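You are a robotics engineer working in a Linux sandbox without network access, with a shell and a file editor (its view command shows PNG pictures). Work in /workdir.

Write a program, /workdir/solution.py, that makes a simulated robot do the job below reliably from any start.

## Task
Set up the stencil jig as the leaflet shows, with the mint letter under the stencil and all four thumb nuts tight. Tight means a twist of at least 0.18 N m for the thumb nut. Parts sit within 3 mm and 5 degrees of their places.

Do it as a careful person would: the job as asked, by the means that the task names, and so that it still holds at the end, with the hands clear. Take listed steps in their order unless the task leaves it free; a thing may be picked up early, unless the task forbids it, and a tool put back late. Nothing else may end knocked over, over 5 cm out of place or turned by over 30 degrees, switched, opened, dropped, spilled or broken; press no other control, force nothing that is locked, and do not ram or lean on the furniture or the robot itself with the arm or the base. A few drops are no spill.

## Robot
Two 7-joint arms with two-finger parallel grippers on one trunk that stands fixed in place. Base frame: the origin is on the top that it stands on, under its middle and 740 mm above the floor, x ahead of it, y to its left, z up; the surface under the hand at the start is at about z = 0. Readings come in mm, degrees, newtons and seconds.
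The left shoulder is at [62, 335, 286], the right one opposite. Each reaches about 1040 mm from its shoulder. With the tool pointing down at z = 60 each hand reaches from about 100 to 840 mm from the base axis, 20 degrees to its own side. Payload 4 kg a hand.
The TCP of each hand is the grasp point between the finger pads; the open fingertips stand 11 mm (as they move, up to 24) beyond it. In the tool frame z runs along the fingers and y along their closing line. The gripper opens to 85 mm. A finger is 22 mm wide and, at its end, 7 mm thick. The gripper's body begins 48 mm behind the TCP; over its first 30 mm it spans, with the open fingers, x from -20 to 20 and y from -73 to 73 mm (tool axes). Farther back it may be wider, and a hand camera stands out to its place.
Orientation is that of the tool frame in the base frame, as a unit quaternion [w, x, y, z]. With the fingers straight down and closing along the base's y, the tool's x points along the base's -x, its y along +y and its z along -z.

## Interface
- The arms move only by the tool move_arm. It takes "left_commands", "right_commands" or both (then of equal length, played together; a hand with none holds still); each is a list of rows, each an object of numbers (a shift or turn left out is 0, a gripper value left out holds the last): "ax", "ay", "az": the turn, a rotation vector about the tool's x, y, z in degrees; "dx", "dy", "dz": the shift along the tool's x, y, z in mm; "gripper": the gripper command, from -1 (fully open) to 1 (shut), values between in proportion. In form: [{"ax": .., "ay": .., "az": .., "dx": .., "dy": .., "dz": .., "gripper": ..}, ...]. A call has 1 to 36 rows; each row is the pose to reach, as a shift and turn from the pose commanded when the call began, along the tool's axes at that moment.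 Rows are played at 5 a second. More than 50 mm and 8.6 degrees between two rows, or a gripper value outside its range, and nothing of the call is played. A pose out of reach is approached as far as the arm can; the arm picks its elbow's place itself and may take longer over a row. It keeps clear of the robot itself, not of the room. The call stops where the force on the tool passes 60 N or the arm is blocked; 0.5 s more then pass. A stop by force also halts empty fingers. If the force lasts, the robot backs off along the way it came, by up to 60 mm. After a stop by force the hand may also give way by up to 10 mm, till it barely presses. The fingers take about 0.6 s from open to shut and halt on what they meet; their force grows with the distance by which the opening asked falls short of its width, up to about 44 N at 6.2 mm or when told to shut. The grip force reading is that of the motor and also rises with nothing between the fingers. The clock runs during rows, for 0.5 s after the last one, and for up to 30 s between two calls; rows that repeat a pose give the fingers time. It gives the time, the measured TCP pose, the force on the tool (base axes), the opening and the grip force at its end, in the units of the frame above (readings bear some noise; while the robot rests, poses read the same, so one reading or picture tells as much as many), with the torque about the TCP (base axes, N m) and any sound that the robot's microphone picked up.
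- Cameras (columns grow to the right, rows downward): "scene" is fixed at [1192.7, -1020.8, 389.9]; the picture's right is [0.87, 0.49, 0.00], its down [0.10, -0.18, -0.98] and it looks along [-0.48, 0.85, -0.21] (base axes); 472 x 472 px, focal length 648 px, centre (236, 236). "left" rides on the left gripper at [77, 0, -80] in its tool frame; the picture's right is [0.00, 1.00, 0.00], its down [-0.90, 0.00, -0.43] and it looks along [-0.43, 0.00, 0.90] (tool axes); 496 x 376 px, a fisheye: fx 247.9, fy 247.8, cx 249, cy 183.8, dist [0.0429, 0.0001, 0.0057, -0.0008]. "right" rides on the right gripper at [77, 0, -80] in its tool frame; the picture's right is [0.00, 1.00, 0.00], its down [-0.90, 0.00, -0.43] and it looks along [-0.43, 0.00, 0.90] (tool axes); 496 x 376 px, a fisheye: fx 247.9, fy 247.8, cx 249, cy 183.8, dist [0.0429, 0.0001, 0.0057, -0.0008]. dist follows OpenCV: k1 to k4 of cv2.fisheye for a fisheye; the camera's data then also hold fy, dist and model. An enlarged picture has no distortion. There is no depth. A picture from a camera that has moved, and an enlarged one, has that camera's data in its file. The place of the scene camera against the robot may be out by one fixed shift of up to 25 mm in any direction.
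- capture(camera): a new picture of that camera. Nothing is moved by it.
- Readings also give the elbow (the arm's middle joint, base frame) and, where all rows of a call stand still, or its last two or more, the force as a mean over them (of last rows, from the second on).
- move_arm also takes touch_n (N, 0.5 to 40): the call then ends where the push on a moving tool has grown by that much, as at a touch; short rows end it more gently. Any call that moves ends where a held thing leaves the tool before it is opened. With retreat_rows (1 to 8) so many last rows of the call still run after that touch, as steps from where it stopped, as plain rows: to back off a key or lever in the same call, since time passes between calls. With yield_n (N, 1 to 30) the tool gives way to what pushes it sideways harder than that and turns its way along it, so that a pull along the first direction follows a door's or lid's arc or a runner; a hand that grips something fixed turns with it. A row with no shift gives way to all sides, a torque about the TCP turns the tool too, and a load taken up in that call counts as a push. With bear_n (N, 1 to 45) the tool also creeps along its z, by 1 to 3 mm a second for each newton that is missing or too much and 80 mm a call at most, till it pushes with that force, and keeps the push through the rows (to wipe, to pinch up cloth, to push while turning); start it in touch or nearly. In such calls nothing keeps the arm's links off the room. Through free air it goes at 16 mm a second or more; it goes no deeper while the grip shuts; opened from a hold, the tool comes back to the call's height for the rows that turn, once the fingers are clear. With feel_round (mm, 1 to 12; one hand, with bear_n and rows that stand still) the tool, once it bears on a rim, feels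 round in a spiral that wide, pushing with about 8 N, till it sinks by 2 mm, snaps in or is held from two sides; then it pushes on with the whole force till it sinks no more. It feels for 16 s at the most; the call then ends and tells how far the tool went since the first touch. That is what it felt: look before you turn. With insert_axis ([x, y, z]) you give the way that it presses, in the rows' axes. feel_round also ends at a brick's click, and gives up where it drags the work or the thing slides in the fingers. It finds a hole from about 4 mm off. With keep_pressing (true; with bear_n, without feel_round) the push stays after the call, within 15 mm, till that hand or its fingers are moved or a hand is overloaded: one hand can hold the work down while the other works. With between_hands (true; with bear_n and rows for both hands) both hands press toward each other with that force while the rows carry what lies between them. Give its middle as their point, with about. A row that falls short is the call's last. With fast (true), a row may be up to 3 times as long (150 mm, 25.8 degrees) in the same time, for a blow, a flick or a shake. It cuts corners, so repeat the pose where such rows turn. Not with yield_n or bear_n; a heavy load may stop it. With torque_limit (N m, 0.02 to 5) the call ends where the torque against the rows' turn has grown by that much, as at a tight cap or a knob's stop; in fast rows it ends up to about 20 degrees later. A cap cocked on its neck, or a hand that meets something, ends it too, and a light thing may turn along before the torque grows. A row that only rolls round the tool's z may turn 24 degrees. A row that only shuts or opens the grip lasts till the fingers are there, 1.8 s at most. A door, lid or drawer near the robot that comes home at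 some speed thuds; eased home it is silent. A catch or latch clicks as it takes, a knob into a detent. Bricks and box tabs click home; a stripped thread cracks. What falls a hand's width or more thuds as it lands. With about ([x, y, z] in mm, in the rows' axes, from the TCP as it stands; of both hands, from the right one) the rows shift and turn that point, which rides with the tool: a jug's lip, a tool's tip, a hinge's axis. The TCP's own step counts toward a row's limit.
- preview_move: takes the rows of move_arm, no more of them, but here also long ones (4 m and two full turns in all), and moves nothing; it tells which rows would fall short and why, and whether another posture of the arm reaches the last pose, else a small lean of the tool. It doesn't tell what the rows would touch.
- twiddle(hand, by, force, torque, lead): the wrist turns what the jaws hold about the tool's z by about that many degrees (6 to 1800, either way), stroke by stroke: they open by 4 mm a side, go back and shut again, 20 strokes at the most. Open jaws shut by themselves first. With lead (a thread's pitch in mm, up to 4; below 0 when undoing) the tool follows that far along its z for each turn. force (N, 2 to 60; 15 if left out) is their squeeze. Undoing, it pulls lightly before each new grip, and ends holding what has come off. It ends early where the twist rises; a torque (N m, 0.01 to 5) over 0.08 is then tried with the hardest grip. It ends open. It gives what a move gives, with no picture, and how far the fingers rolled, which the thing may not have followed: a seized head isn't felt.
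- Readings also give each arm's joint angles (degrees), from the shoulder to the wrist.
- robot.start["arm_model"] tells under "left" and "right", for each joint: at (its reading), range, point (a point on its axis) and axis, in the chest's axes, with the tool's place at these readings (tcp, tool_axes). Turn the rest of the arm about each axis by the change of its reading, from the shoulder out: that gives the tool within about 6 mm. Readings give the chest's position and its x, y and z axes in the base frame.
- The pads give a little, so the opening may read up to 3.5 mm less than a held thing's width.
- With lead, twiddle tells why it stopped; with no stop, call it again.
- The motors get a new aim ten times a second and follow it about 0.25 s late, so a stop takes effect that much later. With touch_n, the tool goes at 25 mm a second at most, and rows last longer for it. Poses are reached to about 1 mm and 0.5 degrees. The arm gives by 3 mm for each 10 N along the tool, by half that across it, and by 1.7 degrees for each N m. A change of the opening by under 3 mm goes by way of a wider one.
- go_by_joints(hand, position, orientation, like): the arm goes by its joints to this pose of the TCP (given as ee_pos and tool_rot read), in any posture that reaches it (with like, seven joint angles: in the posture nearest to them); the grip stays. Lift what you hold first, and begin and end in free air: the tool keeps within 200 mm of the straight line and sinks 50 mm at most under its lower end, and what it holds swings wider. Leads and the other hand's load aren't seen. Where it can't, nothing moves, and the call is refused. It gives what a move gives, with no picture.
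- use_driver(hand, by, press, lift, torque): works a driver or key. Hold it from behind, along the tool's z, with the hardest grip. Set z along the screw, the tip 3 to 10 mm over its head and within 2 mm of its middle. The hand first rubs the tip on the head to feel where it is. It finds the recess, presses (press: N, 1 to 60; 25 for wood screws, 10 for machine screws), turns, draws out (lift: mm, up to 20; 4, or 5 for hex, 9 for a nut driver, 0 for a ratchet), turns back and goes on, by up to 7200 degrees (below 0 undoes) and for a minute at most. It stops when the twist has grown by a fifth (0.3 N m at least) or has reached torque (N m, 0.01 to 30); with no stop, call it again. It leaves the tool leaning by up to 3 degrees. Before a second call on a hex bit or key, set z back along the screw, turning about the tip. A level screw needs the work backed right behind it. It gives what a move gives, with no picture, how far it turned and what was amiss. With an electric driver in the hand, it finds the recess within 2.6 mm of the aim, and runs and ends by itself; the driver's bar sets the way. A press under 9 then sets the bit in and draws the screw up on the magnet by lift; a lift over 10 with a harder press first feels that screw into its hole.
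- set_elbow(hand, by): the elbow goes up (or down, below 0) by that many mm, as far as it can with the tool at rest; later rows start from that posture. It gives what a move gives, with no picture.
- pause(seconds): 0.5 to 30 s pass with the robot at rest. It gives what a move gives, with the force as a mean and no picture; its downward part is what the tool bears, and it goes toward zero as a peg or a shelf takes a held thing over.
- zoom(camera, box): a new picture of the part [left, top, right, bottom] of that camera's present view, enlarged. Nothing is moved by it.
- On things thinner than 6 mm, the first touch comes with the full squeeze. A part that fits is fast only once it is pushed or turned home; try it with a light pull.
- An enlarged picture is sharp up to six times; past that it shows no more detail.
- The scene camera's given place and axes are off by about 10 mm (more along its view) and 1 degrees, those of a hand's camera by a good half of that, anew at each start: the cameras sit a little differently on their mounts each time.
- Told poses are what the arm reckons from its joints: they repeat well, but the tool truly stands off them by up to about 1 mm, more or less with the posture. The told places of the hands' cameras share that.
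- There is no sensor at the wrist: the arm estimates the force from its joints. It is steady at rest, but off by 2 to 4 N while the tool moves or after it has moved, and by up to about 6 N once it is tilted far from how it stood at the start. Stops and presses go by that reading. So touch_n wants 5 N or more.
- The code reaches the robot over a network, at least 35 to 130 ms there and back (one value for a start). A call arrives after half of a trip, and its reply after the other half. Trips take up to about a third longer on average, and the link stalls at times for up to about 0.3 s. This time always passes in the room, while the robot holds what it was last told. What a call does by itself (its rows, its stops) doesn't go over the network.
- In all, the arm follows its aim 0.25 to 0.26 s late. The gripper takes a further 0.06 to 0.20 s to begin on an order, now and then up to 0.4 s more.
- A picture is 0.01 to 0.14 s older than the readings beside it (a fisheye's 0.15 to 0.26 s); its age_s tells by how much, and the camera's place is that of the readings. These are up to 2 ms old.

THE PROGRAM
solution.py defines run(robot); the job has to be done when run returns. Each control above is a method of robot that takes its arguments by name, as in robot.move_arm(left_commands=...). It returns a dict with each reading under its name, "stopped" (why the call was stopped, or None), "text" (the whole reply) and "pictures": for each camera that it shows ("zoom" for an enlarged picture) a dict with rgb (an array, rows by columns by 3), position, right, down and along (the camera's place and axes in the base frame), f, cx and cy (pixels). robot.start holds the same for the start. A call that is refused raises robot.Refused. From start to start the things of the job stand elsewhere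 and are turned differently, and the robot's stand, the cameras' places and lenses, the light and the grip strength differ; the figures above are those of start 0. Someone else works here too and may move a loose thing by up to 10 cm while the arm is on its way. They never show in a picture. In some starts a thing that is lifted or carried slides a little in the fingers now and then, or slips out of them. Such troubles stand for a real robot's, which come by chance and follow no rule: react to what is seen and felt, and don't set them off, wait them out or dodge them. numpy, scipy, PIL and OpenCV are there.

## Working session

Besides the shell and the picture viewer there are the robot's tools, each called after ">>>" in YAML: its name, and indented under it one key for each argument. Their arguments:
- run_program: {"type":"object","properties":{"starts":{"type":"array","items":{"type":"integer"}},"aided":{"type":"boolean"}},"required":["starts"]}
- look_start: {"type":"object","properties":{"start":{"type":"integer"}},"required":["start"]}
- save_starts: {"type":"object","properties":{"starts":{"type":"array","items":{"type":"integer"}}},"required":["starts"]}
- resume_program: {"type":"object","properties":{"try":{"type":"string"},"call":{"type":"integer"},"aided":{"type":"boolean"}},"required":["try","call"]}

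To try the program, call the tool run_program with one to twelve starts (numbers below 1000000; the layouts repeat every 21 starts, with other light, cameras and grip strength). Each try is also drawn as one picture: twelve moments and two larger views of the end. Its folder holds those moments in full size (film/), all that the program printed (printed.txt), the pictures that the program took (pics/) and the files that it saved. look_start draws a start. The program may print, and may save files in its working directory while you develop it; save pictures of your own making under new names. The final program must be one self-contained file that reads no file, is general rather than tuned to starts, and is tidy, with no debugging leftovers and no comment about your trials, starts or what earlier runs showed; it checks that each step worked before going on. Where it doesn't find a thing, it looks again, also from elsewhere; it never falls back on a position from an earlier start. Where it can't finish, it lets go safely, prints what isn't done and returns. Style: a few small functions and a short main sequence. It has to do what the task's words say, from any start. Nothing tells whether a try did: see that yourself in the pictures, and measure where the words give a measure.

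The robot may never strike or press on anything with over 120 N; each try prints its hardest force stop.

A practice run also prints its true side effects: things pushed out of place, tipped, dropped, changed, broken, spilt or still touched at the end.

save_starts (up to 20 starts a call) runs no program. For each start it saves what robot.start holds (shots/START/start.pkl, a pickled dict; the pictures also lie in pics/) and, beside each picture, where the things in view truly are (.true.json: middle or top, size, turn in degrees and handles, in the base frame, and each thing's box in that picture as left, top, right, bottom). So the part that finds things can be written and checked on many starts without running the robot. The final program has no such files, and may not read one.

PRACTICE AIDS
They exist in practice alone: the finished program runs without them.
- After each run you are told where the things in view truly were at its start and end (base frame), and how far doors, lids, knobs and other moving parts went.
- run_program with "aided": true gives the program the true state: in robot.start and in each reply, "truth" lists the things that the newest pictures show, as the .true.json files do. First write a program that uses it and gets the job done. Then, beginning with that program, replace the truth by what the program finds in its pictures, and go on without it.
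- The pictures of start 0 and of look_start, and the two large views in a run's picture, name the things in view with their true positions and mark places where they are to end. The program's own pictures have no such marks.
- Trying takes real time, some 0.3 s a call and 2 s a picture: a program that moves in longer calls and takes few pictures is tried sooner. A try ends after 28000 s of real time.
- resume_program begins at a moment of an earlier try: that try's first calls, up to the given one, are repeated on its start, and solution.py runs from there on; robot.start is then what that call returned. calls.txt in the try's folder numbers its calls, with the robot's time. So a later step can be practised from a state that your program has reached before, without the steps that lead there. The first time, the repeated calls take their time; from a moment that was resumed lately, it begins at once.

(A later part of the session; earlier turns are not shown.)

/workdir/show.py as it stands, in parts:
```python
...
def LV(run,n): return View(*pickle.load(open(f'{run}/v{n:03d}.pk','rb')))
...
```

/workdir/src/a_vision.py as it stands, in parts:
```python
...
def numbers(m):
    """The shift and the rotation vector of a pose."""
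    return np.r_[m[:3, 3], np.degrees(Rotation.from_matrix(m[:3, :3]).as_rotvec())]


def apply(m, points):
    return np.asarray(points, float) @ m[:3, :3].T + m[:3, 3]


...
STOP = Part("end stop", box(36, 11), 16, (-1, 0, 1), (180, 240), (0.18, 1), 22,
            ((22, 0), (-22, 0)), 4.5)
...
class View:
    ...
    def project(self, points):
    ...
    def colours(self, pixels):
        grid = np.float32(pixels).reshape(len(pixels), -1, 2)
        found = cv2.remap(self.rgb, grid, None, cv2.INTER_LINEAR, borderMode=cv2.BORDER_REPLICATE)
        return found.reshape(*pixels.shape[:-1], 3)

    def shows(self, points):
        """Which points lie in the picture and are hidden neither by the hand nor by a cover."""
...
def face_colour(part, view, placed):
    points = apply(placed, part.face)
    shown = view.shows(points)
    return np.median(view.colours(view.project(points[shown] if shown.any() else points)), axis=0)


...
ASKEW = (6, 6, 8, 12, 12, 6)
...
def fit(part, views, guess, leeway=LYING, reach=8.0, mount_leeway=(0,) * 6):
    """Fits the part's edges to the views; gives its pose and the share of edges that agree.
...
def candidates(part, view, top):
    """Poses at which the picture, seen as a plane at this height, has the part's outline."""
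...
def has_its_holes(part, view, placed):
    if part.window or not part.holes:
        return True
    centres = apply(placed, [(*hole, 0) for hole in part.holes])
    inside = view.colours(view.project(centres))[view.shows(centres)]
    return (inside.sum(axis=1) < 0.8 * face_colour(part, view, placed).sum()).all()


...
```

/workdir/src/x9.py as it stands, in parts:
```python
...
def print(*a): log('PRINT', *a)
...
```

```bash
cd /workdir && cat src/a_vision.py src/b_arm.py
```

```text
"""Sets up the stencil jig: end stops, letter, side rails, stencil frame, thumb nuts.

Lengths are in mm, angles in degrees, poses are 4 x 4 matrices in the base frame.
A part's own frame lies in the middle of its top face, with x along its long side.
"""
from dataclasses import dataclass, replace

import cv2
import numpy as np
from scipy.ndimage import gaussian_filter1d, maximum_filter
from scipy.optimize import least_squares
from scipy.spatial.transform import Rotation

inv = np.linalg.inv
norm = np.linalg.norm


class Failure(Exception):
    """A step that could not be done."""


# ---------------------------------------------------------------- poses

def pose(x=0.0, y=0.0, z=0.0, rx=0.0, ry=0.0, rz=0.0):
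    m = np.eye(4)
    m[:3, :3] = Rotation.from_rotvec(np.radians([rx, ry, rz])).as_matrix()
    m[:3, 3] = x, y, z
    return m


def numbers(m):
    """The shift and the rotation vector of a pose."""
    return np.r_[m[:3, 3], np.degrees(Rotation.from_matrix(m[:3, :3]).as_rotvec())]


def apply(m, points):
    return np.asarray(points, float) @ m[:3, :3].T + m[:3, 3]


def heading(m):
    return np.degrees(np.arctan2(m[1, 0], m[0, 0]))


def tilt(m):
    return np.degrees(np.arccos(min(abs(m[2, 2]), 1)))


def at_height(m, z):
    return pose(z=z - m[2, 3]) @ m


def leaning(tool, rx=0.0, ry=0.0):
    """A tool pose, turned about the fingertips."""
    return tool @ pose(z=20, rx=rx, ry=ry) @ pose(z=-20)


def pointing_down(x, y, z, turn=0.0):
    """A tool pose; with no turn the hand's camera is on the side away from the robot."""
    return pose(x, y, z, rz=turn) @ pose(rx=180)


# ---------------------------------------------------------------- the parts

def box(x, y):
    return [(x, y), (-x, y), (-x, -y), (x, -y)]


def circle(radius, centre=(0, 0), sides=16):
    angles = np.arange(sides) * 2 * np.pi / sides
    return np.c_[np.cos(angles), np.sin(angles)] * radius + centre


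def along_outline(corners, spacing):
    """Points on a closed outline, each followed by its outward normal."""
    corners = np.array(corners, float)
    rows = []
    for a, b in zip(corners, np.roll(corners, -1, axis=0)):
        length = norm(b - a)
        count = int(np.clip(length / spacing, 1, 30))
        for share in (np.arange(count) + 1) / (count + 1):
            rows.append([*(a + (b - a) * share), 0, (b - a)[1] / length, (a - b)[0] / length, 0])
    return np.array(rows)


@dataclass(eq=False)
class Part:
    name: str
    outline: list
    height: float
    contrast: tuple       # weights of red, green and blue that set it off from its background
    hues: tuple
    saturations: tuple
    width: float = 50.0   # between the fingers
    holes: tuple = ()
    bore: float = 3.5
    window: tuple = ()
    collar: float = 0.0   # height of a narrower piece under it
    chamfer: float = 0.0
    roughness: float = 0.2
    evidence: float = 0.7  # the share of its edges that must be seen
    spare: float = 3.0    # height of the fingertips over its foot
    tipped: tuple = (0, 0)  # how far it has fallen over, about x and y

    def __post_init__(self):
        edges = [along_outline(self.outline, 2.5)]
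        self.outer = len(edges[0])
        self.face = np.vstack([edges[0][:, :3] - self.width * share * edges[0][:, 3:]
                               for share in (0.2, 0.4)])
        if self.chamfer:
            edges.append(edges[0] - self.chamfer * np.pad(edges[0][:, 3:], ((0, 0), (0, 3))))
            edges[0][:, 2] = -self.chamfer
        if self.window:
            edges.append(along_outline(self.window[::-1], 5))
        edges += [along_outline(circle(self.bore, hole)[::-1], 5) for hole in self.holes]
        self.points, self.normals = np.hsplit(np.vstack(edges), 2)


STUDS = box(80, 61)
STUD_HEIGHT = 39
PIN_HEIGHT = 14
HALF_LETTER = [(60, -45), (60, 45), (37, 45), (37, 20), (-37, 20), (-37, 45)]

JIG = Part("jig", box(109.8, 119.8), 26, (1, 0, -0.5), (20, 70), (0.08, 0.7))
STOP = Part("end stop", box(36, 11), 16, (-1, 0, 1), (180, 240), (0.18, 1), 22,
            ((22, 0), (-22, 0)), 4.5)
LETTER = Part("letter", HALF_LETTER + [(-x, -y) for x, y in HALF_LETTER], 18,
              (-1, 2, -0.7), (95, 185), (0.06, 1), 40)
RAIL = Part("side rail", box(95, 15), 18, (1, 0, -1), (8, 45), (0.3, 1), 30, ((80, 0), (-80, 0)))
FRAME = Part("stencil frame", box(95, 76), 13, (0, 0, 1), (-60, 300), (0, 0.25), 28,
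             STUDS, window=box(64, 48))
NUT = Part("thumb nut", circle(13.6, sides=60), 19, (1, -2, 1), (-15, 14), (0.3, 1), 27.5,
           collar=6, chamfer=2, roughness=0.6, evidence=0.55)
NUT_BODY = np.array([(*point, z) for radius, z in ((11.7, 6.5), (13.8, 4.5), (13.8, -6.5), (8, -12.5))
                     for point in circle(radius, sides=24)])


def shapes(part):
    """The ways in which a fallen part may look from above: a bar may stand on its side."""
    on_its_side = replace(part, outline=box(np.max(part.outline), part.height / 2), height=part.width,
                          width=part.height, holes=(), spare=part.width - 8, tipped=(90, 0))
    return [part, on_its_side] if part in (STOP, RAIL) else [part]


# ---------------------------------------------------------------- seeing

def fingertip(gap):
    """How far the fingertips stand beyond the TCP at this opening."""
    return np.sqrt(57 ** 2 - (gap / 2 - 6) ** 2) - 32.7


class View:
    """A picture from a hand's camera; mount is the correction to that camera's told pose."""

    def __init__(self, picture, tool, gap, mount):
        self.picture, self.tool, self.gap, self.mount = picture, tool, gap, mount
        self.rgb = np.asarray(picture["rgb"], np.float32)
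        axes = np.c_[picture["right"], picture["down"], picture["along"]]
        self.told = pose(*picture["position"])
        self.told[:3, :3] = Rotation.from_matrix(axes).as_matrix()
        self.covers = []    # parts, with their poses, that hide what lies behind them

    @property
    def camera(self):
        return self.told @ self.mount

    def project(self, points):
        lens = self.picture
        local = apply(inv(self.camera), points)
        if "dist" in lens:
            radius = norm(local[..., :2], axis=-1) + 1e-9
            angle = np.arctan2(radius, local[..., 2])
            scale = angle * np.polyval([*lens["dist"][::-1], 1], angle ** 2) / radius
        else:
            scale = 1 / np.maximum(local[..., 2], 1)
        focal = [lens["f"], lens.get("fy", lens["f"])]
        return local[..., :2] * scale[..., None] * focal + [lens["cx"] - 0.5, lens["cy"] - 0.5]

    def colours(self, pixels):
        grid = np.float32(pixels).reshape(len(pixels), -1, 2)
        found = cv2.remap(self.rgb, grid, None, cv2.INTER_LINEAR, borderMode=cv2.BORDER_REPLICATE)
        return found.reshape(*pixels.shape[:-1], 3)

    def shows(self, points):
        """Which points lie in the picture and are hidden neither by the hand nor by a cover."""
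        pixels = self.project(points)
        inside = ((pixels > 4) & (pixels < np.array(self.rgb.shape[1::-1]) - 5)).all(axis=1)
        eye = self.camera[:3, 3]
        rays = points - eye
        for part, placed in self.covers:
            start, ends = apply(inv(placed), eye), apply(inv(placed), points)
            for level in (0, -part.height):
                crossing = start + (ends - start) * (level - start[2]) / (ends[:, 2:] - start[2])
                inside &= (abs(crossing[:, :2]) > np.max(part.outline, axis=0) + 2).any(axis=1)
        lengths = norm(rays, axis=1, keepdims=True)
        shares = np.minimum(np.arange(55, 160, 3) / lengths, 1)
        x, y, z = apply(inv(self.tool), eye + rays[:, None] * shares[..., None]).T
        beside, tip = abs(y) - self.gap / 2, fingertip(self.gap)
        spread = 5 + (self.gap / 2 - 6) * np.clip((z + 77) / 50, 0, 1)
        finger = (abs(x) < 11.5) & (beside > 1) & (beside < 14) & (z < tip)
        links = (abs(x) < 18) & (abs(y) > spread) & (z < tip - 41)
        body = (abs(x) < 20) & (z < -48)
        return inside & ~((finger | links | body) & (beside < 26)).any(axis=0)


def feet(part, view, placed):
    """The part's edge points, moved down to the foot of each side that faces the camera."""
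    eye = apply(inv(placed), view.camera[:3, 3])
    facing = ((eye - part.points) * part.normals).sum(axis=1) > 0
    facing[part.outer:] = False
    return part.points - np.outer(facing, [0, 0, part.height - part.collar - part.chamfer])


def face_colour(part, view, placed):
    points = apply(placed, part.face)
    shown = view.shows(points)
    return np.median(view.colours(view.project(points[shown] if shown.any() else points)), axis=0)


def tint_gap(colours, colour):
    a, b = colours + 8, colour + 8
    return norm(a / a.sum(axis=-1, keepdims=True) - b / b.sum(), axis=-1)


def likeness(colours, colour):
    shade = np.log((colours + 8).sum(axis=-1) / (colour + 8).sum())
    shade /= np.where(shade > 0, 0.35, 0.8)
    return np.exp(-(tint_gap(colours, colour) / 0.11) ** 2 - shade ** 2)


class Edges:
    """The likely true edges on lines across a part's expected edges in one view."""

    def __init__(self, part, view, placed, reach):
        shown = view.shows(apply(placed, part.points))
        shown[0] |= not shown.any()
        self.view, self.points = view, part.points[shown]
        normals = part.normals[shown]
        self.pixels, ahead, outward, foot = (
            view.project(apply(placed, points))
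            for points in (self.points, self.points + np.cross(normals, [0, 0, 0.1]),
                           self.points + normals, feet(part, view, placed)[shown]))
        along = (ahead - self.pixels) / norm(ahead - self.pixels, axis=1, keepdims=True)
        across = along[:, ::-1] * [-1, 1]
        scale = ((outward - self.pixels) * across).sum(axis=1)
        self.across, self.scale = across * np.sign(scale)[:, None], abs(scale)

        limit = np.clip(self.scale * reach, 3, 120)[:, None]
        steps = np.arange(-limit.max() - 5, limit.max() + 5, 0.5)
        lines = [start[:, None] + self.across[:, None] * steps[:, None]
                 for start in (self.pixels, foot)]
        profiles = np.array([sum(view.colours(line + along[:, None] * k) for k in (-1, 0, 1)) / 3
                             for line in lines])
        slopes = 2 * norm(gaussian_filter1d(profiles, 1.6, axis=2, order=1), axis=3)
        slope = np.sqrt(slopes + 1).mean(axis=0) ** 2 - 1
        before, after = np.roll(slope, 1, axis=1), np.roll(slope, -1, axis=1)
        alike = likeness(profiles, face_colour(part, view, placed))
        merit = (slope >= before) * (slope > after) * (abs(steps) <= limit) * slope / (slope + 6)
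        merit *= np.roll(alike[0], 5, axis=1) * (1 - 0.6 * np.roll(alike[1], -5, axis=1))
        offset = steps + (0.25 * (before - after) / (before - 2 * slope + after - 1e-6)).clip(-1, 1)
        best = np.argsort(-merit, axis=1)[:, :4]
        self.offsets = np.take_along_axis(offset, best, axis=1)
        self.merits = np.take_along_axis(merit * (merit > 0.12), best, axis=1)

    def shift(self, placed):
        """How far the expected edges move along their lines with the part at this pose."""
        pixels = self.view.project(apply(placed, self.points))
        return ((pixels - self.pixels) * self.across).sum(axis=1)


def best_values(trials, slopes, offsets, merits, widths):
    """Draws each trial to the edges near it; gives the best one and the edges that agree."""
    for width in widths:
        misses = (offsets - (trials @ slopes.T)[..., None]) / width[:, None]
        nearness = merits * np.exp(-0.5 * misses ** 2)
        chosen = nearness.argmax(axis=2)
        targets = offsets[np.arange(len(offsets)), chosen]
        weighted = slopes.T * (nearness.max(axis=2) / np.maximum(width, 2) ** 2)[:, None]
        normal = weighted @ slopes + np.eye(trials.shape[1])
        trials = np.linalg.solve(normal, weighted @ targets[..., None])[..., 0]
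    best = np.argmax(nearness.max(axis=2).sum(axis=1) - 0.5 * (trials ** 2).sum(axis=1))
    return trials[best], ((abs(misses[best]) < 1.5) & (merits > 0)).any(axis=1)


LYING = (6, 6, 0, 0, 0, 4)
FREE = (6, 6, 6, 2, 2, 4)
ASKEW = (6, 6, 8, 12, 12, 6)
FLOORS = (0, 26, 44, 57)    # heights at which a fallen part may lie


def fit(part, views, guess, leeway=LYING, reach=8.0, mount_leeway=(0,) * 6):
    """Fits the part's edges to the views; gives its pose and the share of edges that agree.

    With a mount_leeway, the views' common mount is corrected as well.
    """
    leeway = np.r_[leeway, mount_leeway] * ((np.arange(12) != 5) | (part is not NUT))
    units = np.diag(leeway)[leeway > 0]
    mount = views[0].mount

    def unpack(values):
        change = values @ units
        for view in views:
            view.mount = mount @ pose(*change[6:])
        return guess @ pose(*change[:6])

    values = np.zeros(len(units))
    scatter = np.random.default_rng(0).normal(size=(80, len(units))) * np.linspace(0, 1, 80)[:, None]
    for distance, tries, narrowing in ((reach, 80, (0.4, 0.3, 0.2, 0.12, 0.08, 0.05)),
                                       (2, 1, (0.4, 0.3, 0.2, 0.1)), (1.2, 1, (0, 0, 0))):
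        edges = [Edges(part, view, unpack(values), distance) for view in views]
        slopes = np.array([np.concatenate([edge.shift(unpack(values + step)) for edge in edges])
                           for step in np.eye(len(units)) / 100]).T * 100
        offsets = np.vstack([edge.offsets for edge in edges]) + (slopes @ values)[:, None]
        merits = np.vstack([edge.merits for edge in edges])
        scale = np.concatenate([edge.scale for edge in edges])
        widths = [np.maximum(scale * max(distance * share, part.roughness), 1) for share in narrowing]
        values, agreeing = best_values(values + scatter[:tries], slopes, offsets, merits, widths)
    return unpack(values), agreeing.sum() / max(len(agreeing), 0.3 * len(part.points))


def candidates(part, view, top):
    """Poses at which the picture, seen as a plane at this height, has the part's outline."""
    radius = norm(part.points, axis=1).max()
    cell = max(radius / 32, 2.0)
    xs, ys = np.arange(150, 800, cell), view.camera[1, 3] + np.arange(-450, 450, cell)
    plane = np.stack([*np.meshgrid(xs, ys), np.full((len(ys), len(xs)), top)], axis=-1)
    image = view.colours(view.project(plane)) @ np.float32(part.contrast)
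    image = cv2.GaussianBlur(image, (0, 0), 1.0)
    slopes = np.gradient(image)[::-1]
    slopes = slopes / (np.hypot(*slopes) + 4)
    half = int(radius / cell) + 2
    turns = [0] if part is NUT else np.arange(-90, 90, 90 / half)
    best, best_turn = np.zeros_like(image), np.zeros_like(image)
    for turn in turns:
        spots = np.rint(apply(pose(rz=turn), part.points[:part.outer]) / cell).astype(int) + half
        kernel = np.zeros((2 * half + 1, 2 * half + 1, 3), np.float32)
        np.add.at(kernel, (spots[:, 1], spots[:, 0]), apply(pose(rz=turn), part.normals[:part.outer]))
        score = -sum(cv2.filter2D(slopes[k], -1, kernel[..., k]) for k in (0, 1)) / part.outer
        best_turn[score > best] = turn
        best = np.maximum(best, score)
    peaks = np.argwhere((best == maximum_filter(best, 9)) & (best > 0.3))
    peaks = sorted(peaks, key=lambda peak: -best[tuple(peak)])
    return [pose(xs[column], ys[row], top, rz=best_turn[row, column]) for row, column in peaks]


def colour_mask(part, rgb):
    hue, saturation, value = cv2.split(cv2.cvtColor(np.float32(rgb) / 255, cv2.COLOR_RGB2HSV))
    return (((hue - part.hues[0]) % 360 <= part.hues[1] - part.hues[0]) & (value > 0.25)
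            & (part.saturations[0] <= saturation) & (saturation <= part.saturations[1]))


def has_its_colours(part, view, placed):
    return colour_mask(part, [[face_colour(part, view, placed)]]).item()


def has_its_holes(part, view, placed):
    if part.window or not part.holes:
        return True
    centres = apply(placed, [(*hole, 0) for hole in part.holes])
    inside = view.colours(view.project(centres))[view.shows(centres)]
    return (inside.sum(axis=1) < 0.8 * face_colour(part, view, placed).sum()).all()


def on_paper(part, view, placed):
    """Whether it is a drawing on the leaflet: all round it is pale, as the table never is."""
    ring = apply(placed, (part.points + 7 * part.normals)[:part.outer])
    paleness = view.colours(view.project(ring)).min(axis=1)
    return np.median(paleness) > 0.8 * face_colour(part, view, placed).max()


def overlaps(part, placed, point, margin=0.0):
    local = apply(inv(placed), point)
    return cv2.pointPolygonTest(np.float32(part.outline), tuple(local[:2]), True) > -margin


def detect(part, views, floor=0.0, leeway=LYING, reaches=(6,)):
    """All such parts that lie at about this height in the views, the surest first."""
    view, found = views[0], []
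    likely = [guess for guess in candidates(part, view, floor + part.height)[:60]
              if has_its_colours(part, view, guess) and (floor or not on_paper(part, view, guess))]
    for placed in likely[:10]:
        if any(overlaps(part, other, placed[:3, 3]) for other in found):
            continue
        for reach in reaches:
            placed, support = fit(part, views, placed, leeway, reach)
        shown = view.shows(apply(placed, part.points)).mean()
        if support > part.evidence + 0.1 and shown > 0.7 and has_its_holes(part, view, placed):
            found.append(placed)
    return found


def fit_fallen(part, views, near):
    """How a fallen part lies near this point: its shape as seen from above, and its pose."""
    options = [(shape, *fit(shape, views, placed, ASKEW, 4))
               for shape in shapes(part) for floor in FLOORS
               for placed in detect(shape, views, floor, ASKEW, (16, 6))
               if overlaps(shape, placed, near, 30)]
    return max(options, key=lambda option: option[2])[:2] if options else None


def silhouette(view, near):
    """The pixels of the nut-coloured patch that is nearest to this point."""
    rgb = cv2.GaussianBlur(view.rgb, (0, 0), 1.5)
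    glare = rgb[..., 0] > 225
    mask = np.uint8(colour_mask(replace(NUT, saturations=(np.where(glare, 0.16, 0.42), 1)), rgb))
    mask = cv2.dilate(cv2.erode(mask, np.ones((7, 7))), np.ones((5, 5)))
    _, labels, sizes, centres = cv2.connectedComponentsWithStats(mask)
    patches = [k for k in range(1, len(sizes)) if sizes[k, cv2.CC_STAT_AREA] > 1000]
    nearest = min(patches, key=lambda k: norm(centres[k] - view.project(near)), default=0)
    return np.argwhere(labels == nearest)[:, ::-1]


def fit_silhouettes(views, near):
    """The pose of the nut's body that matches its silhouettes in enlarged views, or None."""
    directions = circle(1, sides=24).T
    extents = np.array([(silhouette(view, near) @ directions).max(axis=0) for view in views])

    def misses(values):
        body = apply(pose(*values), NUT_BODY)
        expected = np.array([(view.project(body) @ directions).max(axis=0) for view in views])
        return ((expected - extents) * NUT.width / 2 / extents.mean(axis=1)[:, None]).ravel()

    best = min((least_squares(misses, [*near, *turn], loss="soft_l1", f_scale=0.3, max_nfev=30)
                for angle in (20, 80) for turn in circle(angle, sides=6)), key=lambda r: r.cost)
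    return pose(*best.x) if np.median(abs(best.fun)) < 0.6 else None


def fit_fallen_nut(views, near):
    """Like fit_fallen; the shape stands upright where the nut is, and tells how that is tipped."""
    body = fit_silhouettes(views, near)
    if body is None:
        return None
    x, y, z = body[:3, 2] * np.sign(body[2, 2] + 0.35)    # it can't rest on the edge of its face
    lean, turn = np.degrees([np.arccos(z) * np.sign(x), np.arctan(y / x)])
    if tilt(body) < 25:
        face = np.pad(np.vstack([circle(radius) for radius in range(1, 8)]), ((0, 0), (0, 1)))
        shades = views[-1].colours(views[-1].project(face + body[:3, 3] + (0, 0, 8))).sum(axis=1)
        bore_up = np.percentile(shades, 4) < 0.8 * np.median(shades)
        lean, turn = 180 * bore_up, 0
    foot = body[2, 3] + apply(pose(ry=lean), NUT_BODY)[:, 2].min()
    floor = min(FLOORS, key=lambda level: abs(level - foot))
    sight = (body - views[-1].camera)[:3, 3]
    x, y, _ = body[:3, 3] + sight * (floor - foot) / sight[2]
    shape = replace(NUT, spare=5.5, tipped=(0, lean)) if lean else NUT
    return shape, pose(x, y, floor + NUT.height, rz=turn)


# ---------------------------------------------------------------- an arm

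class Arm:
    """One arm with its hand and camera, moved by poses in the base frame."""

    def __init__(self, robot, name, readings):
        self.robot, self.name, self.readings = robot, name, readings
        self.side = 1 if name == "left" else -1
        self.aim = self.tool      # the commanded pose, from which rows count
        self.mount = np.eye(4)
        self.held = None          # the pose of the part that it holds, in the tool frame

    def read(self, what):
        return np.array(self.readings[f"{self.name}_{what}"], float)

    @property
    def tool(self):
        m = pose(*self.read("ee_pos"))
        m[:3, :3] = Rotation.from_quat(np.roll(self.read("tool_rot"), -1)).as_matrix()
        return m

    @property
    def gap(self):
        return float(self.read("finger_gap"))

    def stretch(self, tool):
        """How far the wrist is from the shoulder with the tool at this pose."""
        return norm(apply(tool, (0, 0, -310)) - (60, 330 * self.side, 286))

    def ask(self, control, **arguments):
        try:
            return getattr(self.robot, control)(**arguments)
        except self.robot.Refused as refusal:
            self.aim = self.tool
            raise Failure(f"{control} was refused: {refusal}") from refusal

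    def call(self, control, **arguments):
        reply = self.ask(control, **arguments)
        self.readings.update(reply)
        miss = numbers(inv(self.aim) @ self.tool)
        self.aim = self.aim @ pose(*np.where(abs(miss) > 1.5, miss, miss / 4))
        return reply

    def play(self, rows, **options):
        return self.call("move_arm", **{f"{self.name}_commands": rows}, **options)

    def move(self, *goals, step=40.0, settle=0, gap=None, **options):
        """Goes through the goals on straight lines; gives the reason if it didn't get there."""
        poses = [self.aim]
        for goal in goals:
            start = poses[-1]
            change = numbers(inv(start) @ goal)
            count = int(max(norm(change[:3]) / step, norm(change[3:]) / 8)) + 1
            poses += [start @ pose(*change * (k + 1) / count) for k in range(count)]
        poses = poses[1:] + poses[-1:] * settle
        while poses:
            batch, poses = poses[:36], poses[36:]
            changes = [numbers(inv(self.aim) @ goal).tolist() for goal in batch]
            rows = [dict(zip(("dx", "dy", "dz", "ax", "ay", "az"), change)) for change in changes]
            if gap is not None:
                rows[0]["gripper"] = 1 - 2 * float(gap) / 85
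            self.aim = batch[-1]
            reply = self.play(rows, **options)
            if reply["stopped"] or "out of reach" in reply["text"]:
                return reply["stopped"] or "at the end of its reach"
        return None

    def set_gap(self, gap):
        self.play([{"gripper": 1 - 2 * float(gap) / 85}])

    def look(self):
        picture = self.ask("capture", camera=self.name)["pictures"][self.name]
        return View(picture, self.tool, self.gap, self.mount)

    def look_closer(self, view, points, margin=20):
        """An enlarged view of these points, which the given view shows."""
        pixels = view.project(points)
        size = view.rgb.shape[1::-1]
        low = np.clip(pixels.min(axis=0) - margin, 0, np.subtract(size, 40))
        high = np.clip(pixels.max(axis=0) + margin, low + 40, size)
        reply = self.ask("zoom", camera=self.name, box=[int(value) for value in (*low, *high)])
        return View(reply["pictures"]["zoom"], self.tool, self.gap, self.mount)
```

```bash
cd /workdir && cat src/dbg.py; cat lg.py show.py; python3 lg.py 029_start146 58 100 | cut -c1-220
```

```text
import pickle, time as _time, sys as _sys
np.set_printoptions(suppress=True, precision=2, linewidth=200)
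_log = open('log.txt', 'w')
_N = {'calls': 0, 'pics': 0}
def log(*a): print(*a, file=_log); _log.flush()
def sv(v): return '[' + ' '.join(f'{x:.2f}'.rstrip('0').rstrip('.') for x in v) + ']'
def sp(m): return sv(numbers(m))
def st(m):
    e = Rotation.from_matrix((m @ pose(rx=180))[:3, :3]).as_euler('zyx', degrees=True)[::-1]
    return sv(np.r_[m[:3, 3], e].round(1))
def _who():
    f = _sys._getframe(2); n = []
    while f and len(n) < 2:
        if f.f_code.co_name not in ('play', 'go', 'move', 'call', '_call', '<listcomp>', '_fit', '_detect'): n.append(f.f_code.co_name)
        f = f.f_back
    return '<'.join(n)
_call0 = Arm.call
def _call(self, control, **a):
    r = _call0(self, control, **a); _N['calls'] += 1
    extra = [l for l in r['text'].split('\n') if not l.startswith(('left_', 'right_', 'chest', 't:', 'left joints allow', 'right joints allow'))]
    extra = [e.replace("; the commanded pose now lies on the row's line, as far along as the tool got", '').replace('the force on the tool changed by as much as was asked', 'TOUCH') for e in extra]
    opts = {k: v for k, v in a.items() if not k.endswith('commands') and k != 'hand'}
    log(f"#{_N['calls']} t{r.get('t')} {self.name[0]} {_who()}", st(self.tool), 'F', sv(self.read('wrist_force')), 'T', sv(self.read('torque')), 'gap', self.gap, float(self.read('grip_force')), opts or '', extra or '')
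    return r
Arm.call = _call
_init0 = View.__init__
def _init(self, picture, tool, gap, mount):
    _init0(self, picture, tool, gap, mount); _N['calls'] += 1; self.n = _N['calls']
    pickle.dump((picture, tool, gap, mount), open(f'v{self.n:03d}.pk', 'wb'))
View.__init__ = _init
_fit0 = fit
_fits = open('fits.pk', 'wb')
def _fit(part, views, guess, *a, **k):
    p, s = _fit0(part, views, guess, *a, **k)
    if _sys._getframe(1).f_code.co_name not in ('detect', '<listcomp>', '<genexpr>', 'fit_fallen'):
        log('    fit', part.name, _who(), [v.n for v in views], sp(p), 'd', sp(inv(guess) @ p), round(float(s), 2))
        pickle.dump((part.name, [v.n for v in views], guess, p, a, k), _fits); _fits.flush()
    return p, s
fit = _fit
_detect0 = detect
def _detect(part, view, *a, **k):
    F = _detect0(part, view, *a, **k)
    if F or not a: log('    detect', part.name, [v.n for v in view], a[:1], [sp(f) for f in F])
    return F
detect = _detect
_print0 = print
def log(*a): _print0(*a, file=_log); _log.flush()
def print(*a): _print0(f"#{_N['calls']}", *[str(x)[:150] for x in a]); log('PRINT', *a)
_insp0 = inspect
def inspect(job, part, expected, leeway, reach):
    p = _insp0(job, part, expected, leeway, reach)
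    f = _sys._getframe(1)
    if f.f_code.co_name == 'check':
        g = job.jig @ f.f_locals['place']
        log('  RESULT', part.name, sp(inv(g) @ p), misfit(part, p, g))
    return p
_ex0 = examine
def examine(job, part, hint):
    r = _ex0(job, part, hint)
    log('PRINT EXAMINE', part.name, sv(hint[:3, 3].round()), '->', r and (sv(r[0].tipped), sp(r[1])))
    return r
import sys,glob
d=glob.glob('/workdir/runs/'+sys.argv[1])[0];a,b=int(sys.argv[2]),int(sys.argv[3]);n=0
for l in open(d+'/log.txt'):
    if l.startswith('#'): n=int(l.split()[0][1:])
    if a<=n<=b: print(l.rstrip()[:int(sys.argv[4]) if len(sys.argv)>4 else 220])
import sys,pickle,glob
sys.path.insert(0,'/workdir/src')
from a_vision import *
import a_vision
from PIL import Image
np.set_printoptions(suppress=True,precision=2,linewidth=170)
PARTS={p.name:p for p in vars(a_vision).values() if isinstance(p,Part)}
def LV(run,n): return View(*pickle.load(open(f'{run}/v{n:03d}.pk','rb')))
def fits(run):
    f=open(run+'/fits.pk','rb');out=[]
    while True:
        try: out.append(pickle.load(f))
        except EOFError: return out
def draw(v,items,tag='',k=1):
    im=cv2.resize(v.rgb.astype(np.uint8),None,fx=k,fy=k,interpolation=cv2.INTER_CUBIC)
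    for part,p in items:
        X=apply(p,part.points)
        for (u,w),s in zip((v.project(X)+.5)*k-.5,v.shows(X)):
            if abs(u)<5e3 and abs(w)<5e3: cv2.circle(im,(int(u*8),int(w*8)),7,(0,255,0) if s else (255,0,255),-1,cv2.LINE_AA,3)
    cv2.putText(im,str(tag),(4,16),0,.6,(255,255,0),2);return im
def sheet(ims,cols=4,out='/workdir/v/a.png'):
    w=max(i.shape[1] for i in ims);h=max(i.shape[0] for i in ims);cols=min(cols,len(ims))
    M=Image.new('RGB',(w*cols,h*((len(ims)+cols-1)//cols)))
    for i,im in enumerate(ims): M.paste(Image.fromarray(im),((i%cols)*w,(i//cols)*h))
    M.save(out)
if __name__=='__main__':
    run=glob.glob('/workdir/runs/'+sys.argv[1])[0];F=fits(run);ims=[]
    for n in map(int,sys.argv[2:]):
        it={f[0]:f[3] for f in F if n in f[1]}
        ims.append(draw(LV(run,n),[(PARTS[k],p) for k,p in it.items()],n))
    sheet(ims)
#59 t97.8 l reach_round<pick [443.2 446.7 51.5 -0.2 0.1 84.2] F [0.9 0.3 -1.9] T [-0.12 0.27 0.25] gap 33.8 0.0 {'touch_n': 10}
    fit end stop reach_round<pick [60] [444.43 445.57 16 0 0 84.42] d [-0.61 -0.02 0 0 0 0.15] 1.0
#61 t99.8 l reach_round<pick [444 445.6 27.1 -0.1 0.1 84.2] F [0.3 0.1 -0.4] T [0.02 0.1 -0.01] gap 33.8 0.0 {'touch_n': 10}
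#62 t100.8 l set_gap<pick [444 445.5 26.9 -0.1 0.1 84.7] F [0.4 -0.5 -0.1] T [0.16 0.18 0] gap 22.0 27.6
#63 t106.2 l travel<put [388.9 69.7 113.1 -0.1 0.1 89.8] F [0.8 -0.6 -1.1] T [0.21 0.25 0.06] gap 22.0 28.1
    fit end stop inspect<inspect [64, 65] [389.23 69.65 99.49 -0.06 0.16 89.74] d [-0.16 -0.35 -2.71 -0.02 0.14 -0.1] 0.87
    fit jig follow_jig<inspect [64, 65] [460.28 69.5 26 0 0 -0.04] d [-0.28 -0.26 0 0 0 0.02] 1.0
#66 t108.0 l line_up<put [388.2 69.4 73.2 -0.1 0.1 89.8] F [1.6 0.3 -0.3] T [0.01 0.36 0.2] gap 0.0 22.9
    fit end stop inspect<inspect [67, 68] [387.85 69.94 45.12 -4.14 4.24 89.81] d [0.62 0.66 -14.47 -0.01 5.2 0.14] 0.95
    fit jig follow_jig<inspect [67, 68] [460.16 69.65 26 0 0 -0.08] d [-0.11 0.15 0 0 0 -0.04] 0.94
PRINT Setback: the end stop has slipped out.
#69 t109.3 l set_gap<put_back [388.2 69.3 73.3 -0.1 0.1 90.3] F [1.3 0.4 -1.3] T [0.03 0.25 0.28] gap 9.9 0.0
#70 t110.7 l put_back<persist [387.9 69.3 103.3 -0.1 0.1 90.3] F [1.1 1.4 -2] T [-0.29 0.36 0.08] gap 9.9 0.1
#71 t114.7 l travel<find_jig [500.5 -0.6 289.9 0.2 -0.1 0] F [0.7 -1.1 -2.4] T [0.13 0.24 -0.14] gap 9.9 0.1
    detect jig [72] (0,) ['[460.2 69.51 26.06 0.09 0 -0.05]']
#73 t116.8 l travel<lookouts [499.5 99.1 289.6 0.1 -0.1 0] F [1.8 0.6 -1.4] T [-0.13 0.49 0.08] gap 9.9 0.1
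    fit jig follow_jig<lookouts [74] [460.76 70.04 26 0 0 -0.1] d [0.56 0.54 0 0 0 -0.05] 1.0
    detect end stop [74] (0,) ['[382.49 69.68 31.08 -15.03 13.98 -89.41]']
    detect end stop [74] (26,) ['[388.07 70.6 42.84 0.66 -0.73 -89.98]']
    detect end stop [74] (44,) ['[394.32 70.59 54.53 15.16 1.5 -96.61]']
    detect end stop [74] (57,) ['[403.44 72.96 70.15 17.74 -1.84 -96.84]']
    detect end stop [74] (0,) ['[384.01 70.37 38.54 -20.06 16.78 -87.62]']
    detect end stop [74] (26,) ['[394.34 69.01 53.79 -6.96 32.17 -93.11]']
    detect end stop [74] (44,) ['[406.13 69.82 72.75 -23.73 24.13 -87.59]']
    detect end stop [74] (57,) ['[541.17 68.95 93.92 1.48 1.77 -90.57]']
#75 t126.5 l travel<examine [427.3 69.6 164.9 0.1 0.1 89.8] F [1.1 0 -1.3] T [-0.04 0.28 0.09] gap 50.2 0.0
#77 t128.2 l travel<examine [367.4 69.9 164.9 0.1 0.1 89.8] F [0.3 1.5 -1.2] T [-0.07 0.13 -0.04] gap 50.2 0.1
    detect end stop [76, 78] (57,) ['[515.26 76.88 80.95 -16.88 13.63 -91.75]']
PRINT EXAMINE end stop [382 70 31] -> None
#79 t139.9 l travel<lookouts [480.6 370.2 290.2 -0 0 0.2] F [0.1 1 -1.5] T [-0.06 0.09 -0.01] gap 50.2 0.0
    detect end stop [80] (0,) ['[374.88 48.44 18.12 -7.46 -1.04 -87.28]']
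    detect end stop [80] (26,) ['[387.84 70.62 43.1 3.95 -2.82 -90.21]']
    detect end stop [80] (44,) ['[532.6 82.53 56.58 11.94 -6.84 -90.26]', '[397.11 87.04 61.46 12.29 -6.3 -91.96]']
    detect end stop [80] (57,) ['[534.11 96.76 72.16 18.57 -11.02 -90.71]', '[404.47 99.58 75.43 -6.86 -16 85.37]']
    detect end stop [80] (0,) ['[526.2 52.33 23.07 -1.45 -2.31 -89.91]', '[375.14 53.67 24.7 -4.19 1.75 -89.83]']
    detect end stop [80] (26,) ['[391.95 77.43 50.35 -18.56 21.31 -88.56]']
    detect end stop [80] (44,) ['[402.33 94.81 69.91 -10.83 20.22 -90.88]']
    detect end stop [80] (57,) ['[410.63 108.16 85.01 -10.16 23.75 -90.91]']
#81 t149.4 l travel<examine [419.6 47.9 164.9 0.2 0 92.5] F [0 1 -0.8] T [-0.04 0.06 -0.01] gap 50.2 0.1
#83 t151.1 l travel<examine [359.7 48.5 165.1 0.2 0 92.5] F [1 0.5 -0.6] T [0.11 0.2 0.11] gap 50.2 0.2
    detect end stop [82, 84] (26,) ['[532.22 70.63 41.76 28.73 -29.96 -87.33]']
    detect end stop [82, 84] (44,) ['[387 73.79 55.46 17.88 -8.32 -90.1]']
    detect end stop [82, 84] (57,) ['[514.92 73.1 78.42 -15.8 15.68 -89.49]']
PRINT EXAMINE end stop [375 48 18] -> ('[90 0]', '[385.22 70.21 43.79 8.67 -5.29 -90.11]')
#85 t161.5 l travel<reach_round [366.7 70.7 158.6 -0.2 -8.8 89.5] F [0.1 1.2 -2] T [0.1 0 0.24] gap 28.1 0.1
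    fit end stop reach_round<pick [86] [385.2 69.93 43.39 -2.87 -7.01 90.17] d [-0.29 0.08 -0.39 2.61 -0.52 0.52] 0.66
PRINT Setback: the end stop is no longer where it was.
#87 t165.8 l travel<find_jig [499.7 0.6 289.7 0.1 0.1 0.2] F [0.3 -0.5 -2.6] T [0.17 0.1 0.19] gap 28.1 0.1
    detect jig [88] (0,) ['[460.82 69.79 26.27 0.05 0.05 0.03]']
#89 t168.1 l travel<lookouts [499.4 99.6 289.9 0.1 0 0.2] F [-0.5 0.4 -1.9] T [0.14 -0.07 -0.14] gap 28.1 0.1
    fit jig follow_jig<lookouts [90] [460.65 69.83 26 0 0 -0] d [-0.17 0.04 0 0 0 -0.03] 1.0
    detect end stop [90] (0,) ['[381.4 69.35 29.93 -5.39 3.67 -89.2]']
    detect end stop [90] (26,) ['[388.05 70.27 42.85 6.21 -3.87 -91.18]']
    detect end stop [90] (44,) ['[531.59 69.39 47.43 22.81 -7.8 -92.05]', '[394.67 70.48 54.68 16.85 -0.37 -97.26]']
    detect end stop [90] (0,) ['[384.42 70.15 37.18 -20.52 18.14 -87.43]']
    detect end stop [90] (26,) ['[388.72 69.64 46.88 3.5 8.46 -93.63]']
    detect end stop [90] (44,) ['[398.09 75.75 68.57 23.15 -22.83 -88.38]']
#91 t178.7 l travel<examine [426.3 69.3 165.1 -0.1 0.1 90.5] F [0.4 1.3 0.4] T [-0.22 0.34 0.25] gap 50.2 0.1
#93 t180.5 l travel<examine [366 69.2 165 -0.2 -0 90.5] F [-0.1 0.6 -2.2] T [0.08 -0.06 -0.04] gap 50.2 0.0
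    detect end stop [92, 94] (0,) ['[535.6 68.82 41.65 -1.51 4.01 -89.25]']
    detect end stop [92, 94] (44,) ['[518.05 79.06 70.46 27.28 -2.3 -82.69]']
    detect end stop [92, 94] (57,) ['[516.53 76.42 78.5 13.33 17.5 85.65]']
PRINT EXAMINE end stop [381 69 30] -> None
#95 t191.2 l travel<lookouts [479.5 370.3 289.9 -0 0 0] F [0.4 1.2 0.3] T [0.01 0.27 0.14] gap 50.2 0.1
    detect end stop [96] (0,) ['[376.87 49.14 18.65 -15.2 7.19 -86.53]']
    detect end stop [96] (26,) ['[388.28 70.32 42.84 3.27 -1.9 -90.05]']
    detect end stop [96] (44,) ['[532.74 81.99 56.23 11.55 -6.6 -90.59]', '[397.58 86.68 61.16 11.08 -4.76 -92.04]']
    detect end stop [96] (57,) ['[534.22 96.15 71.81 18.5 -10.38 -90.84]', '[404.99 99.18 75.06 -4.72 -14.23 85.89]']
    detect end stop [96] (0,) ['[526.33 51.65 22.61 -0.8 -2.66 -89.66]', '[375.88 53.86 25 -3.98 1.69 -88.36]', '[378.56 57.66 29.42 -7.21 5.98 -88.97]']
    detect end stop [96] (26,) ['[391.59 77.08 50.14 -11.88 14.67 -88.08]']
    detect end stop [96] (44,) ['[403.89 96.18 71.59 -13.71 22.98 -89.59]']
    detect end stop [96] (57,) ['[411.11 108.24 85.04 -11.08 24.2 -90.2]']
#97 t200.4 l travel<examine [421.9 49.1 164.9 -0.2 -0.1 93.5] F [1 0.2 -0.5] T [-0.14 0.28 -0.02] gap 50.2 0.0
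#99 t202.3 l travel<examine [361.4 49.2 164.4 -0.2 -0.1 93.5] F [0.3 -1 -1.5] T [0.33 0.25 0.15] gap 50.2 0.0
    detect end stop [98, 100] (0,) ['[532.65 70.76 41.52 27.53 -33.14 -87.9]']
    detect end stop [98, 100] (57,) ['[515.35 73.39 78.07 -16.95 15.34 -90.46]']
PRINT EXAMINE end stop [377 49 19] -> None
```

```bash
cd /workdir && export OMP_NUM_THREADS=1 OPENBLAS_NUM_THREADS=1 && python3 show.py 029_start146 67 74 76 78 82 84 86 190; python3 lg.py 029_start146 186 215 | cut -c1-200
```

```text
#187 t524.5 l travel<lookouts [499.7 99.7 290 -0 0 0.1] F [0.2 -0.7 -0.9] T [0.06 -0.04 0.11] gap 28.1 0.1
    fit jig follow_jig<lookouts [188] [460.67 69.75 26 0 0 -0.12] d [-0.02 0.04 0 0 0 -0.03] 1.0
    detect end stop [188] (0,) ['[380.63 69.3 30.25 -7.47 8.82 -89.16]']
    detect end stop [188] (26,) ['[388.04 70.34 42.99 -0.7 1.56 -90.19]']
    detect end stop [188] (44,) ['[394.32 70.4 55.4 16.28 0.77 -96.83]']
    detect end stop [188] (0,) ['[391.16 69.77 27.99 -3.33 -1.5 -88.35]', '[370.75 70.72 20.42 -3.16 1.88 -89.46]']
    detect end stop [188] (26,) ['[392.16 69.06 53.14 3.01 19.07 -95.26]']
    detect end stop [188] (44,) ['[405.21 69.56 73.04 -19.53 20.97 -88.41]', '[411.12 69.39 80.69 -27.39 28.8 -86.76]']
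#189 t536.7 l travel<examine [425.7 68.9 165 0.2 -0.1 90.4] F [1 -0.7 0.4] T [0.34 0.09 0.03] gap 50.2 0.1
#191 t538.4 l travel<examine [366 70 164.7 0.1 -0.1 90.4] F [0.6 0.7 -0.7] T [-0.01 0.25 0.07] gap 50.2 0.1
    detect end stop [190, 192] (44,) ['[388.23 68.33 40.99 -5.54 9.47 -89.21]']
    detect end stop [190, 192] (57,) ['[514.53 76.9 80.79 -17.03 14.28 -91.5]']
PRINT EXAMINE end stop [381 69 30] -> ('[0 0]', '[388.12 69.73 41.45 -7.21 7.35 -89.6]')
#193 t549.0 l travel<reach_round [406 70.1 150.5 -0.1 9.3 90.3] F [0 -1.5 -0.3] T [0.24 0.12 0.01] gap 33.8 0.0
    fit end stop reach_round<pick [194] [389.6 71.64 47.94 8.33 0.48 89.18] d [1.91 -0.42 6.65 -3.66 -4.97 -0.46] 1.0
#195 t552.6 l reach_round<pick [393.4 73 84.1 0 6 89.8] F [0.8 0.1 -1.3] T [0.12 0.24 0.02] gap 33.8 0.2 {'touch_n': 10}
    fit end stop reach_round<pick [196, 194] [388.25 69.98 43.23 0.76 -1.28 89.92] d [-2.08 0.87 -4.66 -5.94 3.71 0.68] 1.0
#197 t554.8 l reach_round<pick [387.7 69.9 54.3 0.2 -0.2 89.8] F [1.1 -0.1 -2.2] T [0 0.13 0.05] gap 33.8 0.0 {'touch_n': 10}
#198 t555.8 l set_gap<pick [388 69.7 54.4 -0.1 -0.4 89.8] F [2.1 1.4 -0.6] T [-0.16 0.3 -0.08] gap 22.0 28.1
#199 t557.6 l travel<put [388.9 69.3 114.1 -1.4 -0.1 89.8] F [0.4 0 -1.9] T [-0.04 0.04 0.02] gap 22.0 28.1
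    fit end stop inspect<inspect [200, 201] [389.24 68.23 99.67 -0.28 0.44 89.71] d [-1.1 -0.32 -3.26 0.18 0.46 -0.13] 0.88
    fit jig follow_jig<inspect [200, 201] [460.11 69.2 26 0 0 -0.11] d [-0.56 -0.55 0 0 0 0.01] 0.98
#202 t559.4 l line_up<put [387.8 70.8 74.5 -1.1 -0.4 89.8] F [0.2 -0.1 -0.5] T [0.16 -0.06 0.04] gap 22.0 27.6
    fit end stop inspect<inspect [203, 204] [388.48 70.01 60.32 -0.18 0.11 89.67] d [0.2 -0.26 0.25 0.18 0.06 -0.04] 0.9
    fit jig follow_jig<inspect [203, 204] [460.44 69.53 26 0 0 -0.08] d [0.33 0.33 0 0 0 0.03] 0.95
#205 t561.7 l lower<sets_down [387.7 69.8 56.6 -0.9 -0.6 89.8] F [-0.2 -0.2 5] T [0.35 0.32 0.17] gap 22.0 27.7 {'touch_n': 9}
#206 t563.7 l set_gap<do_next_step [387.9 69.9 56.5 -0.8 -0.6 89.9] F [1.2 -0.2 -0.7] T [0.11 0.24 0.12] gap 30.8 0.2
#207 t565.1 l check<do_next_step [388.1 70.3 99.2 -1.1 -0.2 89.8] F [0.2 -0.5 -1.6] T [-0.06 0.09 -0.02] gap 30.8 0.1
    fit end stop inspect<inspect [208, 209] [388.69 69.23 40.92 -0.25 0.25 89.69] d [-0.39 -0.25 -1.08 0 0.32 -0.24] 0.94
    fit jig follow_jig<inspect [208, 209] [460.4 69.64 26 0 0 -0.09] d [-0.04 0.11 0 0 0 -0.01] 0.99
  RESULT end stop [-0.51 -0.29 -1.08 0 0.32 -0.23] 0.7093210459391261
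#210 t569.1 l travel<lookouts [500.6 99.8 289.6 -0 0.1 0.1] F [0.8 0.6 -0.9] T [0.03 0.09 0.21] gap 30.8 0.1
    fit jig follow_jig<lookouts [211] [460.3 69.78 26 0 0 -0.17] d [-0.1 0.15 0 0 0 -0.08] 1.0
    detect letter [211] () ['[459.13 -343.48 18 0 0 -25.06]']
#212 t573.5 l travel<park [479.7 460 290.1 -0.1 0.2 0.2] F [0.4 -0.4 -1] T [0.12 0.02 0.16] gap 30.8 0.0
#213 t575.7 r travel<reach_round [458.6 -343.6 125.7 0.1 0.3 -25.1] F [0.3 0.2 1.1] T [-0.17 0.06 0.08] gap 52.4 0.0
    fit letter reach_round<pick [214] [460.28 -342.09 18 0 0 -25.05] d [0.45 1.75 0 0 0 0.01] 1.0
#215 t579.6 r reach_round<pick [460 -342.7 51.2 0.1 0.3 -25.1] F [1.9 0.8 1.3] T [-0.24 0.35 0.09] gap 52.4 0.1 {'touch_n': 10}
    fit letter reach_round<pick [216] [460.22 -342.35 18 0 0 -25.07] d [0.06 -0.26 0 0 0 -0.02] 0.99
```

View /workdir/v/a.png

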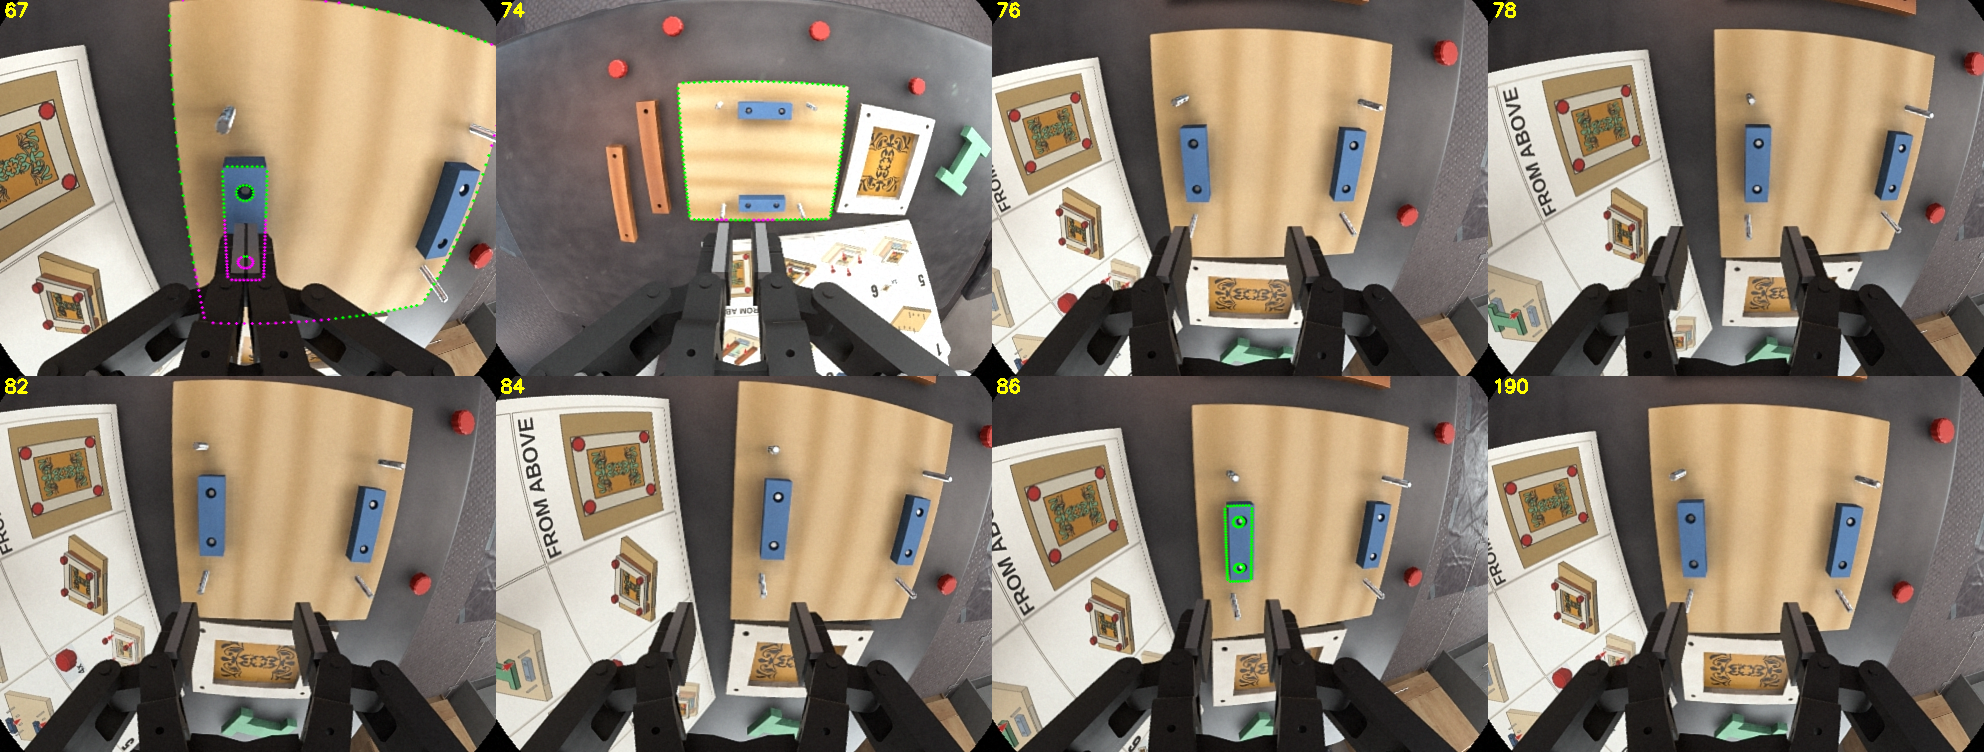

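```bash
cd /workdir && export OMP_NUM_THREADS=1 OPENBLAS_NUM_THREADS=1 && cat > /tmp/q.py <<'E'
import sys; sys.path.insert(0,'/workdir')
from show import *
run=glob.glob('/workdir/runs/029_start146')[0]
for a,b in ((76,78),(82,84),(92,94),(98,100),(190,192)):
    V=[LV(run,a),LV(run,b)]
    c=candidates(STOP,V[0],42)[:3]
    for g in c:
        p=g
        for r in (16,6): p,s=fit(STOP,V,p,ASKEW,r)
        cen=apply(p,[(*h,0) for h in STOP.holes])
        print(a,numbers(p),round(s,2),V[0].shows(apply(p,STOP.points)).mean(),has_its_holes(STOP,V[0],p),V[0].colours(V[0].project(cen)).sum(1),face_colour(STOP,V[0],p).sum())
E
python3 /tmp/q.py
```

```text
76 [388.6   69.78  41.61  -6.61   7.55 -89.65] 0.92 1.0 False [317.97 297.03] 376.3706
76 [532.47  69.53  42.13  -1.33   2.73 -89.88] 1.0 1.0 False [380.09 483.88] 431.94336
76 [388.79  50.87  40.73  -6.16  11.72 -88.91] 0.46 1.0 False [477.03 374.44] 376.52246
82 [388.46  69.71  41.15  -6.79   6.87 -89.78] 1.0 1.0 False [395.42 371.41] 344.79492
82 [532.58  69.57  41.88  -1.46   2.66 -89.82] 1.0 1.0 False [454.97 524.75] 395.40527
82 [388.58  51.32  40.68  -7.24   8.73 -89.65] 0.51 1.0 False [433.14 339.87] 346.00635
92 [388.24  69.29  40.45  -7.05   6.54 -89.62] 0.93 1.0 False [312.99 279.31] 337.59668
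92 [533.21  69.07  40.61  -1.27   0.97 -90.51] 1.0 1.0 False [350.61 478.49] 386.90332
92 [388.41  50.43  39.76  -7.01  10.5  -89.26] 0.45 1.0 False [419.24 345.93] 337.87354
98 [388.55  69.87  42.08  -6.13   7.03 -89.7 ] 1.0 1.0 False [366.24 358.09] 354.96045
98 [532.35  69.63  42.39  -1.36   3.11 -89.51] 1.0 1.0 False [357.7 460. ] 404.88818
98 [388.73  51.49  41.55  -6.72  10.   -89.38] 0.51 1.0 False [438.97 361.61] 356.95215
190 [388.11  69.75  41.47  -7.03   7.1  -89.64] 0.95 1.0 False [321.08 279.88] 365.08496
190 [531.85  69.74  42.53  -1.6    3.23 -89.77] 1.0 1.0 False [308.88 489.04] 415.45068
190 [388.3   51.12  40.96  -8.74  10.66 -89.37] 0.49 1.0 False [471.91 364.06] 364.08594
```

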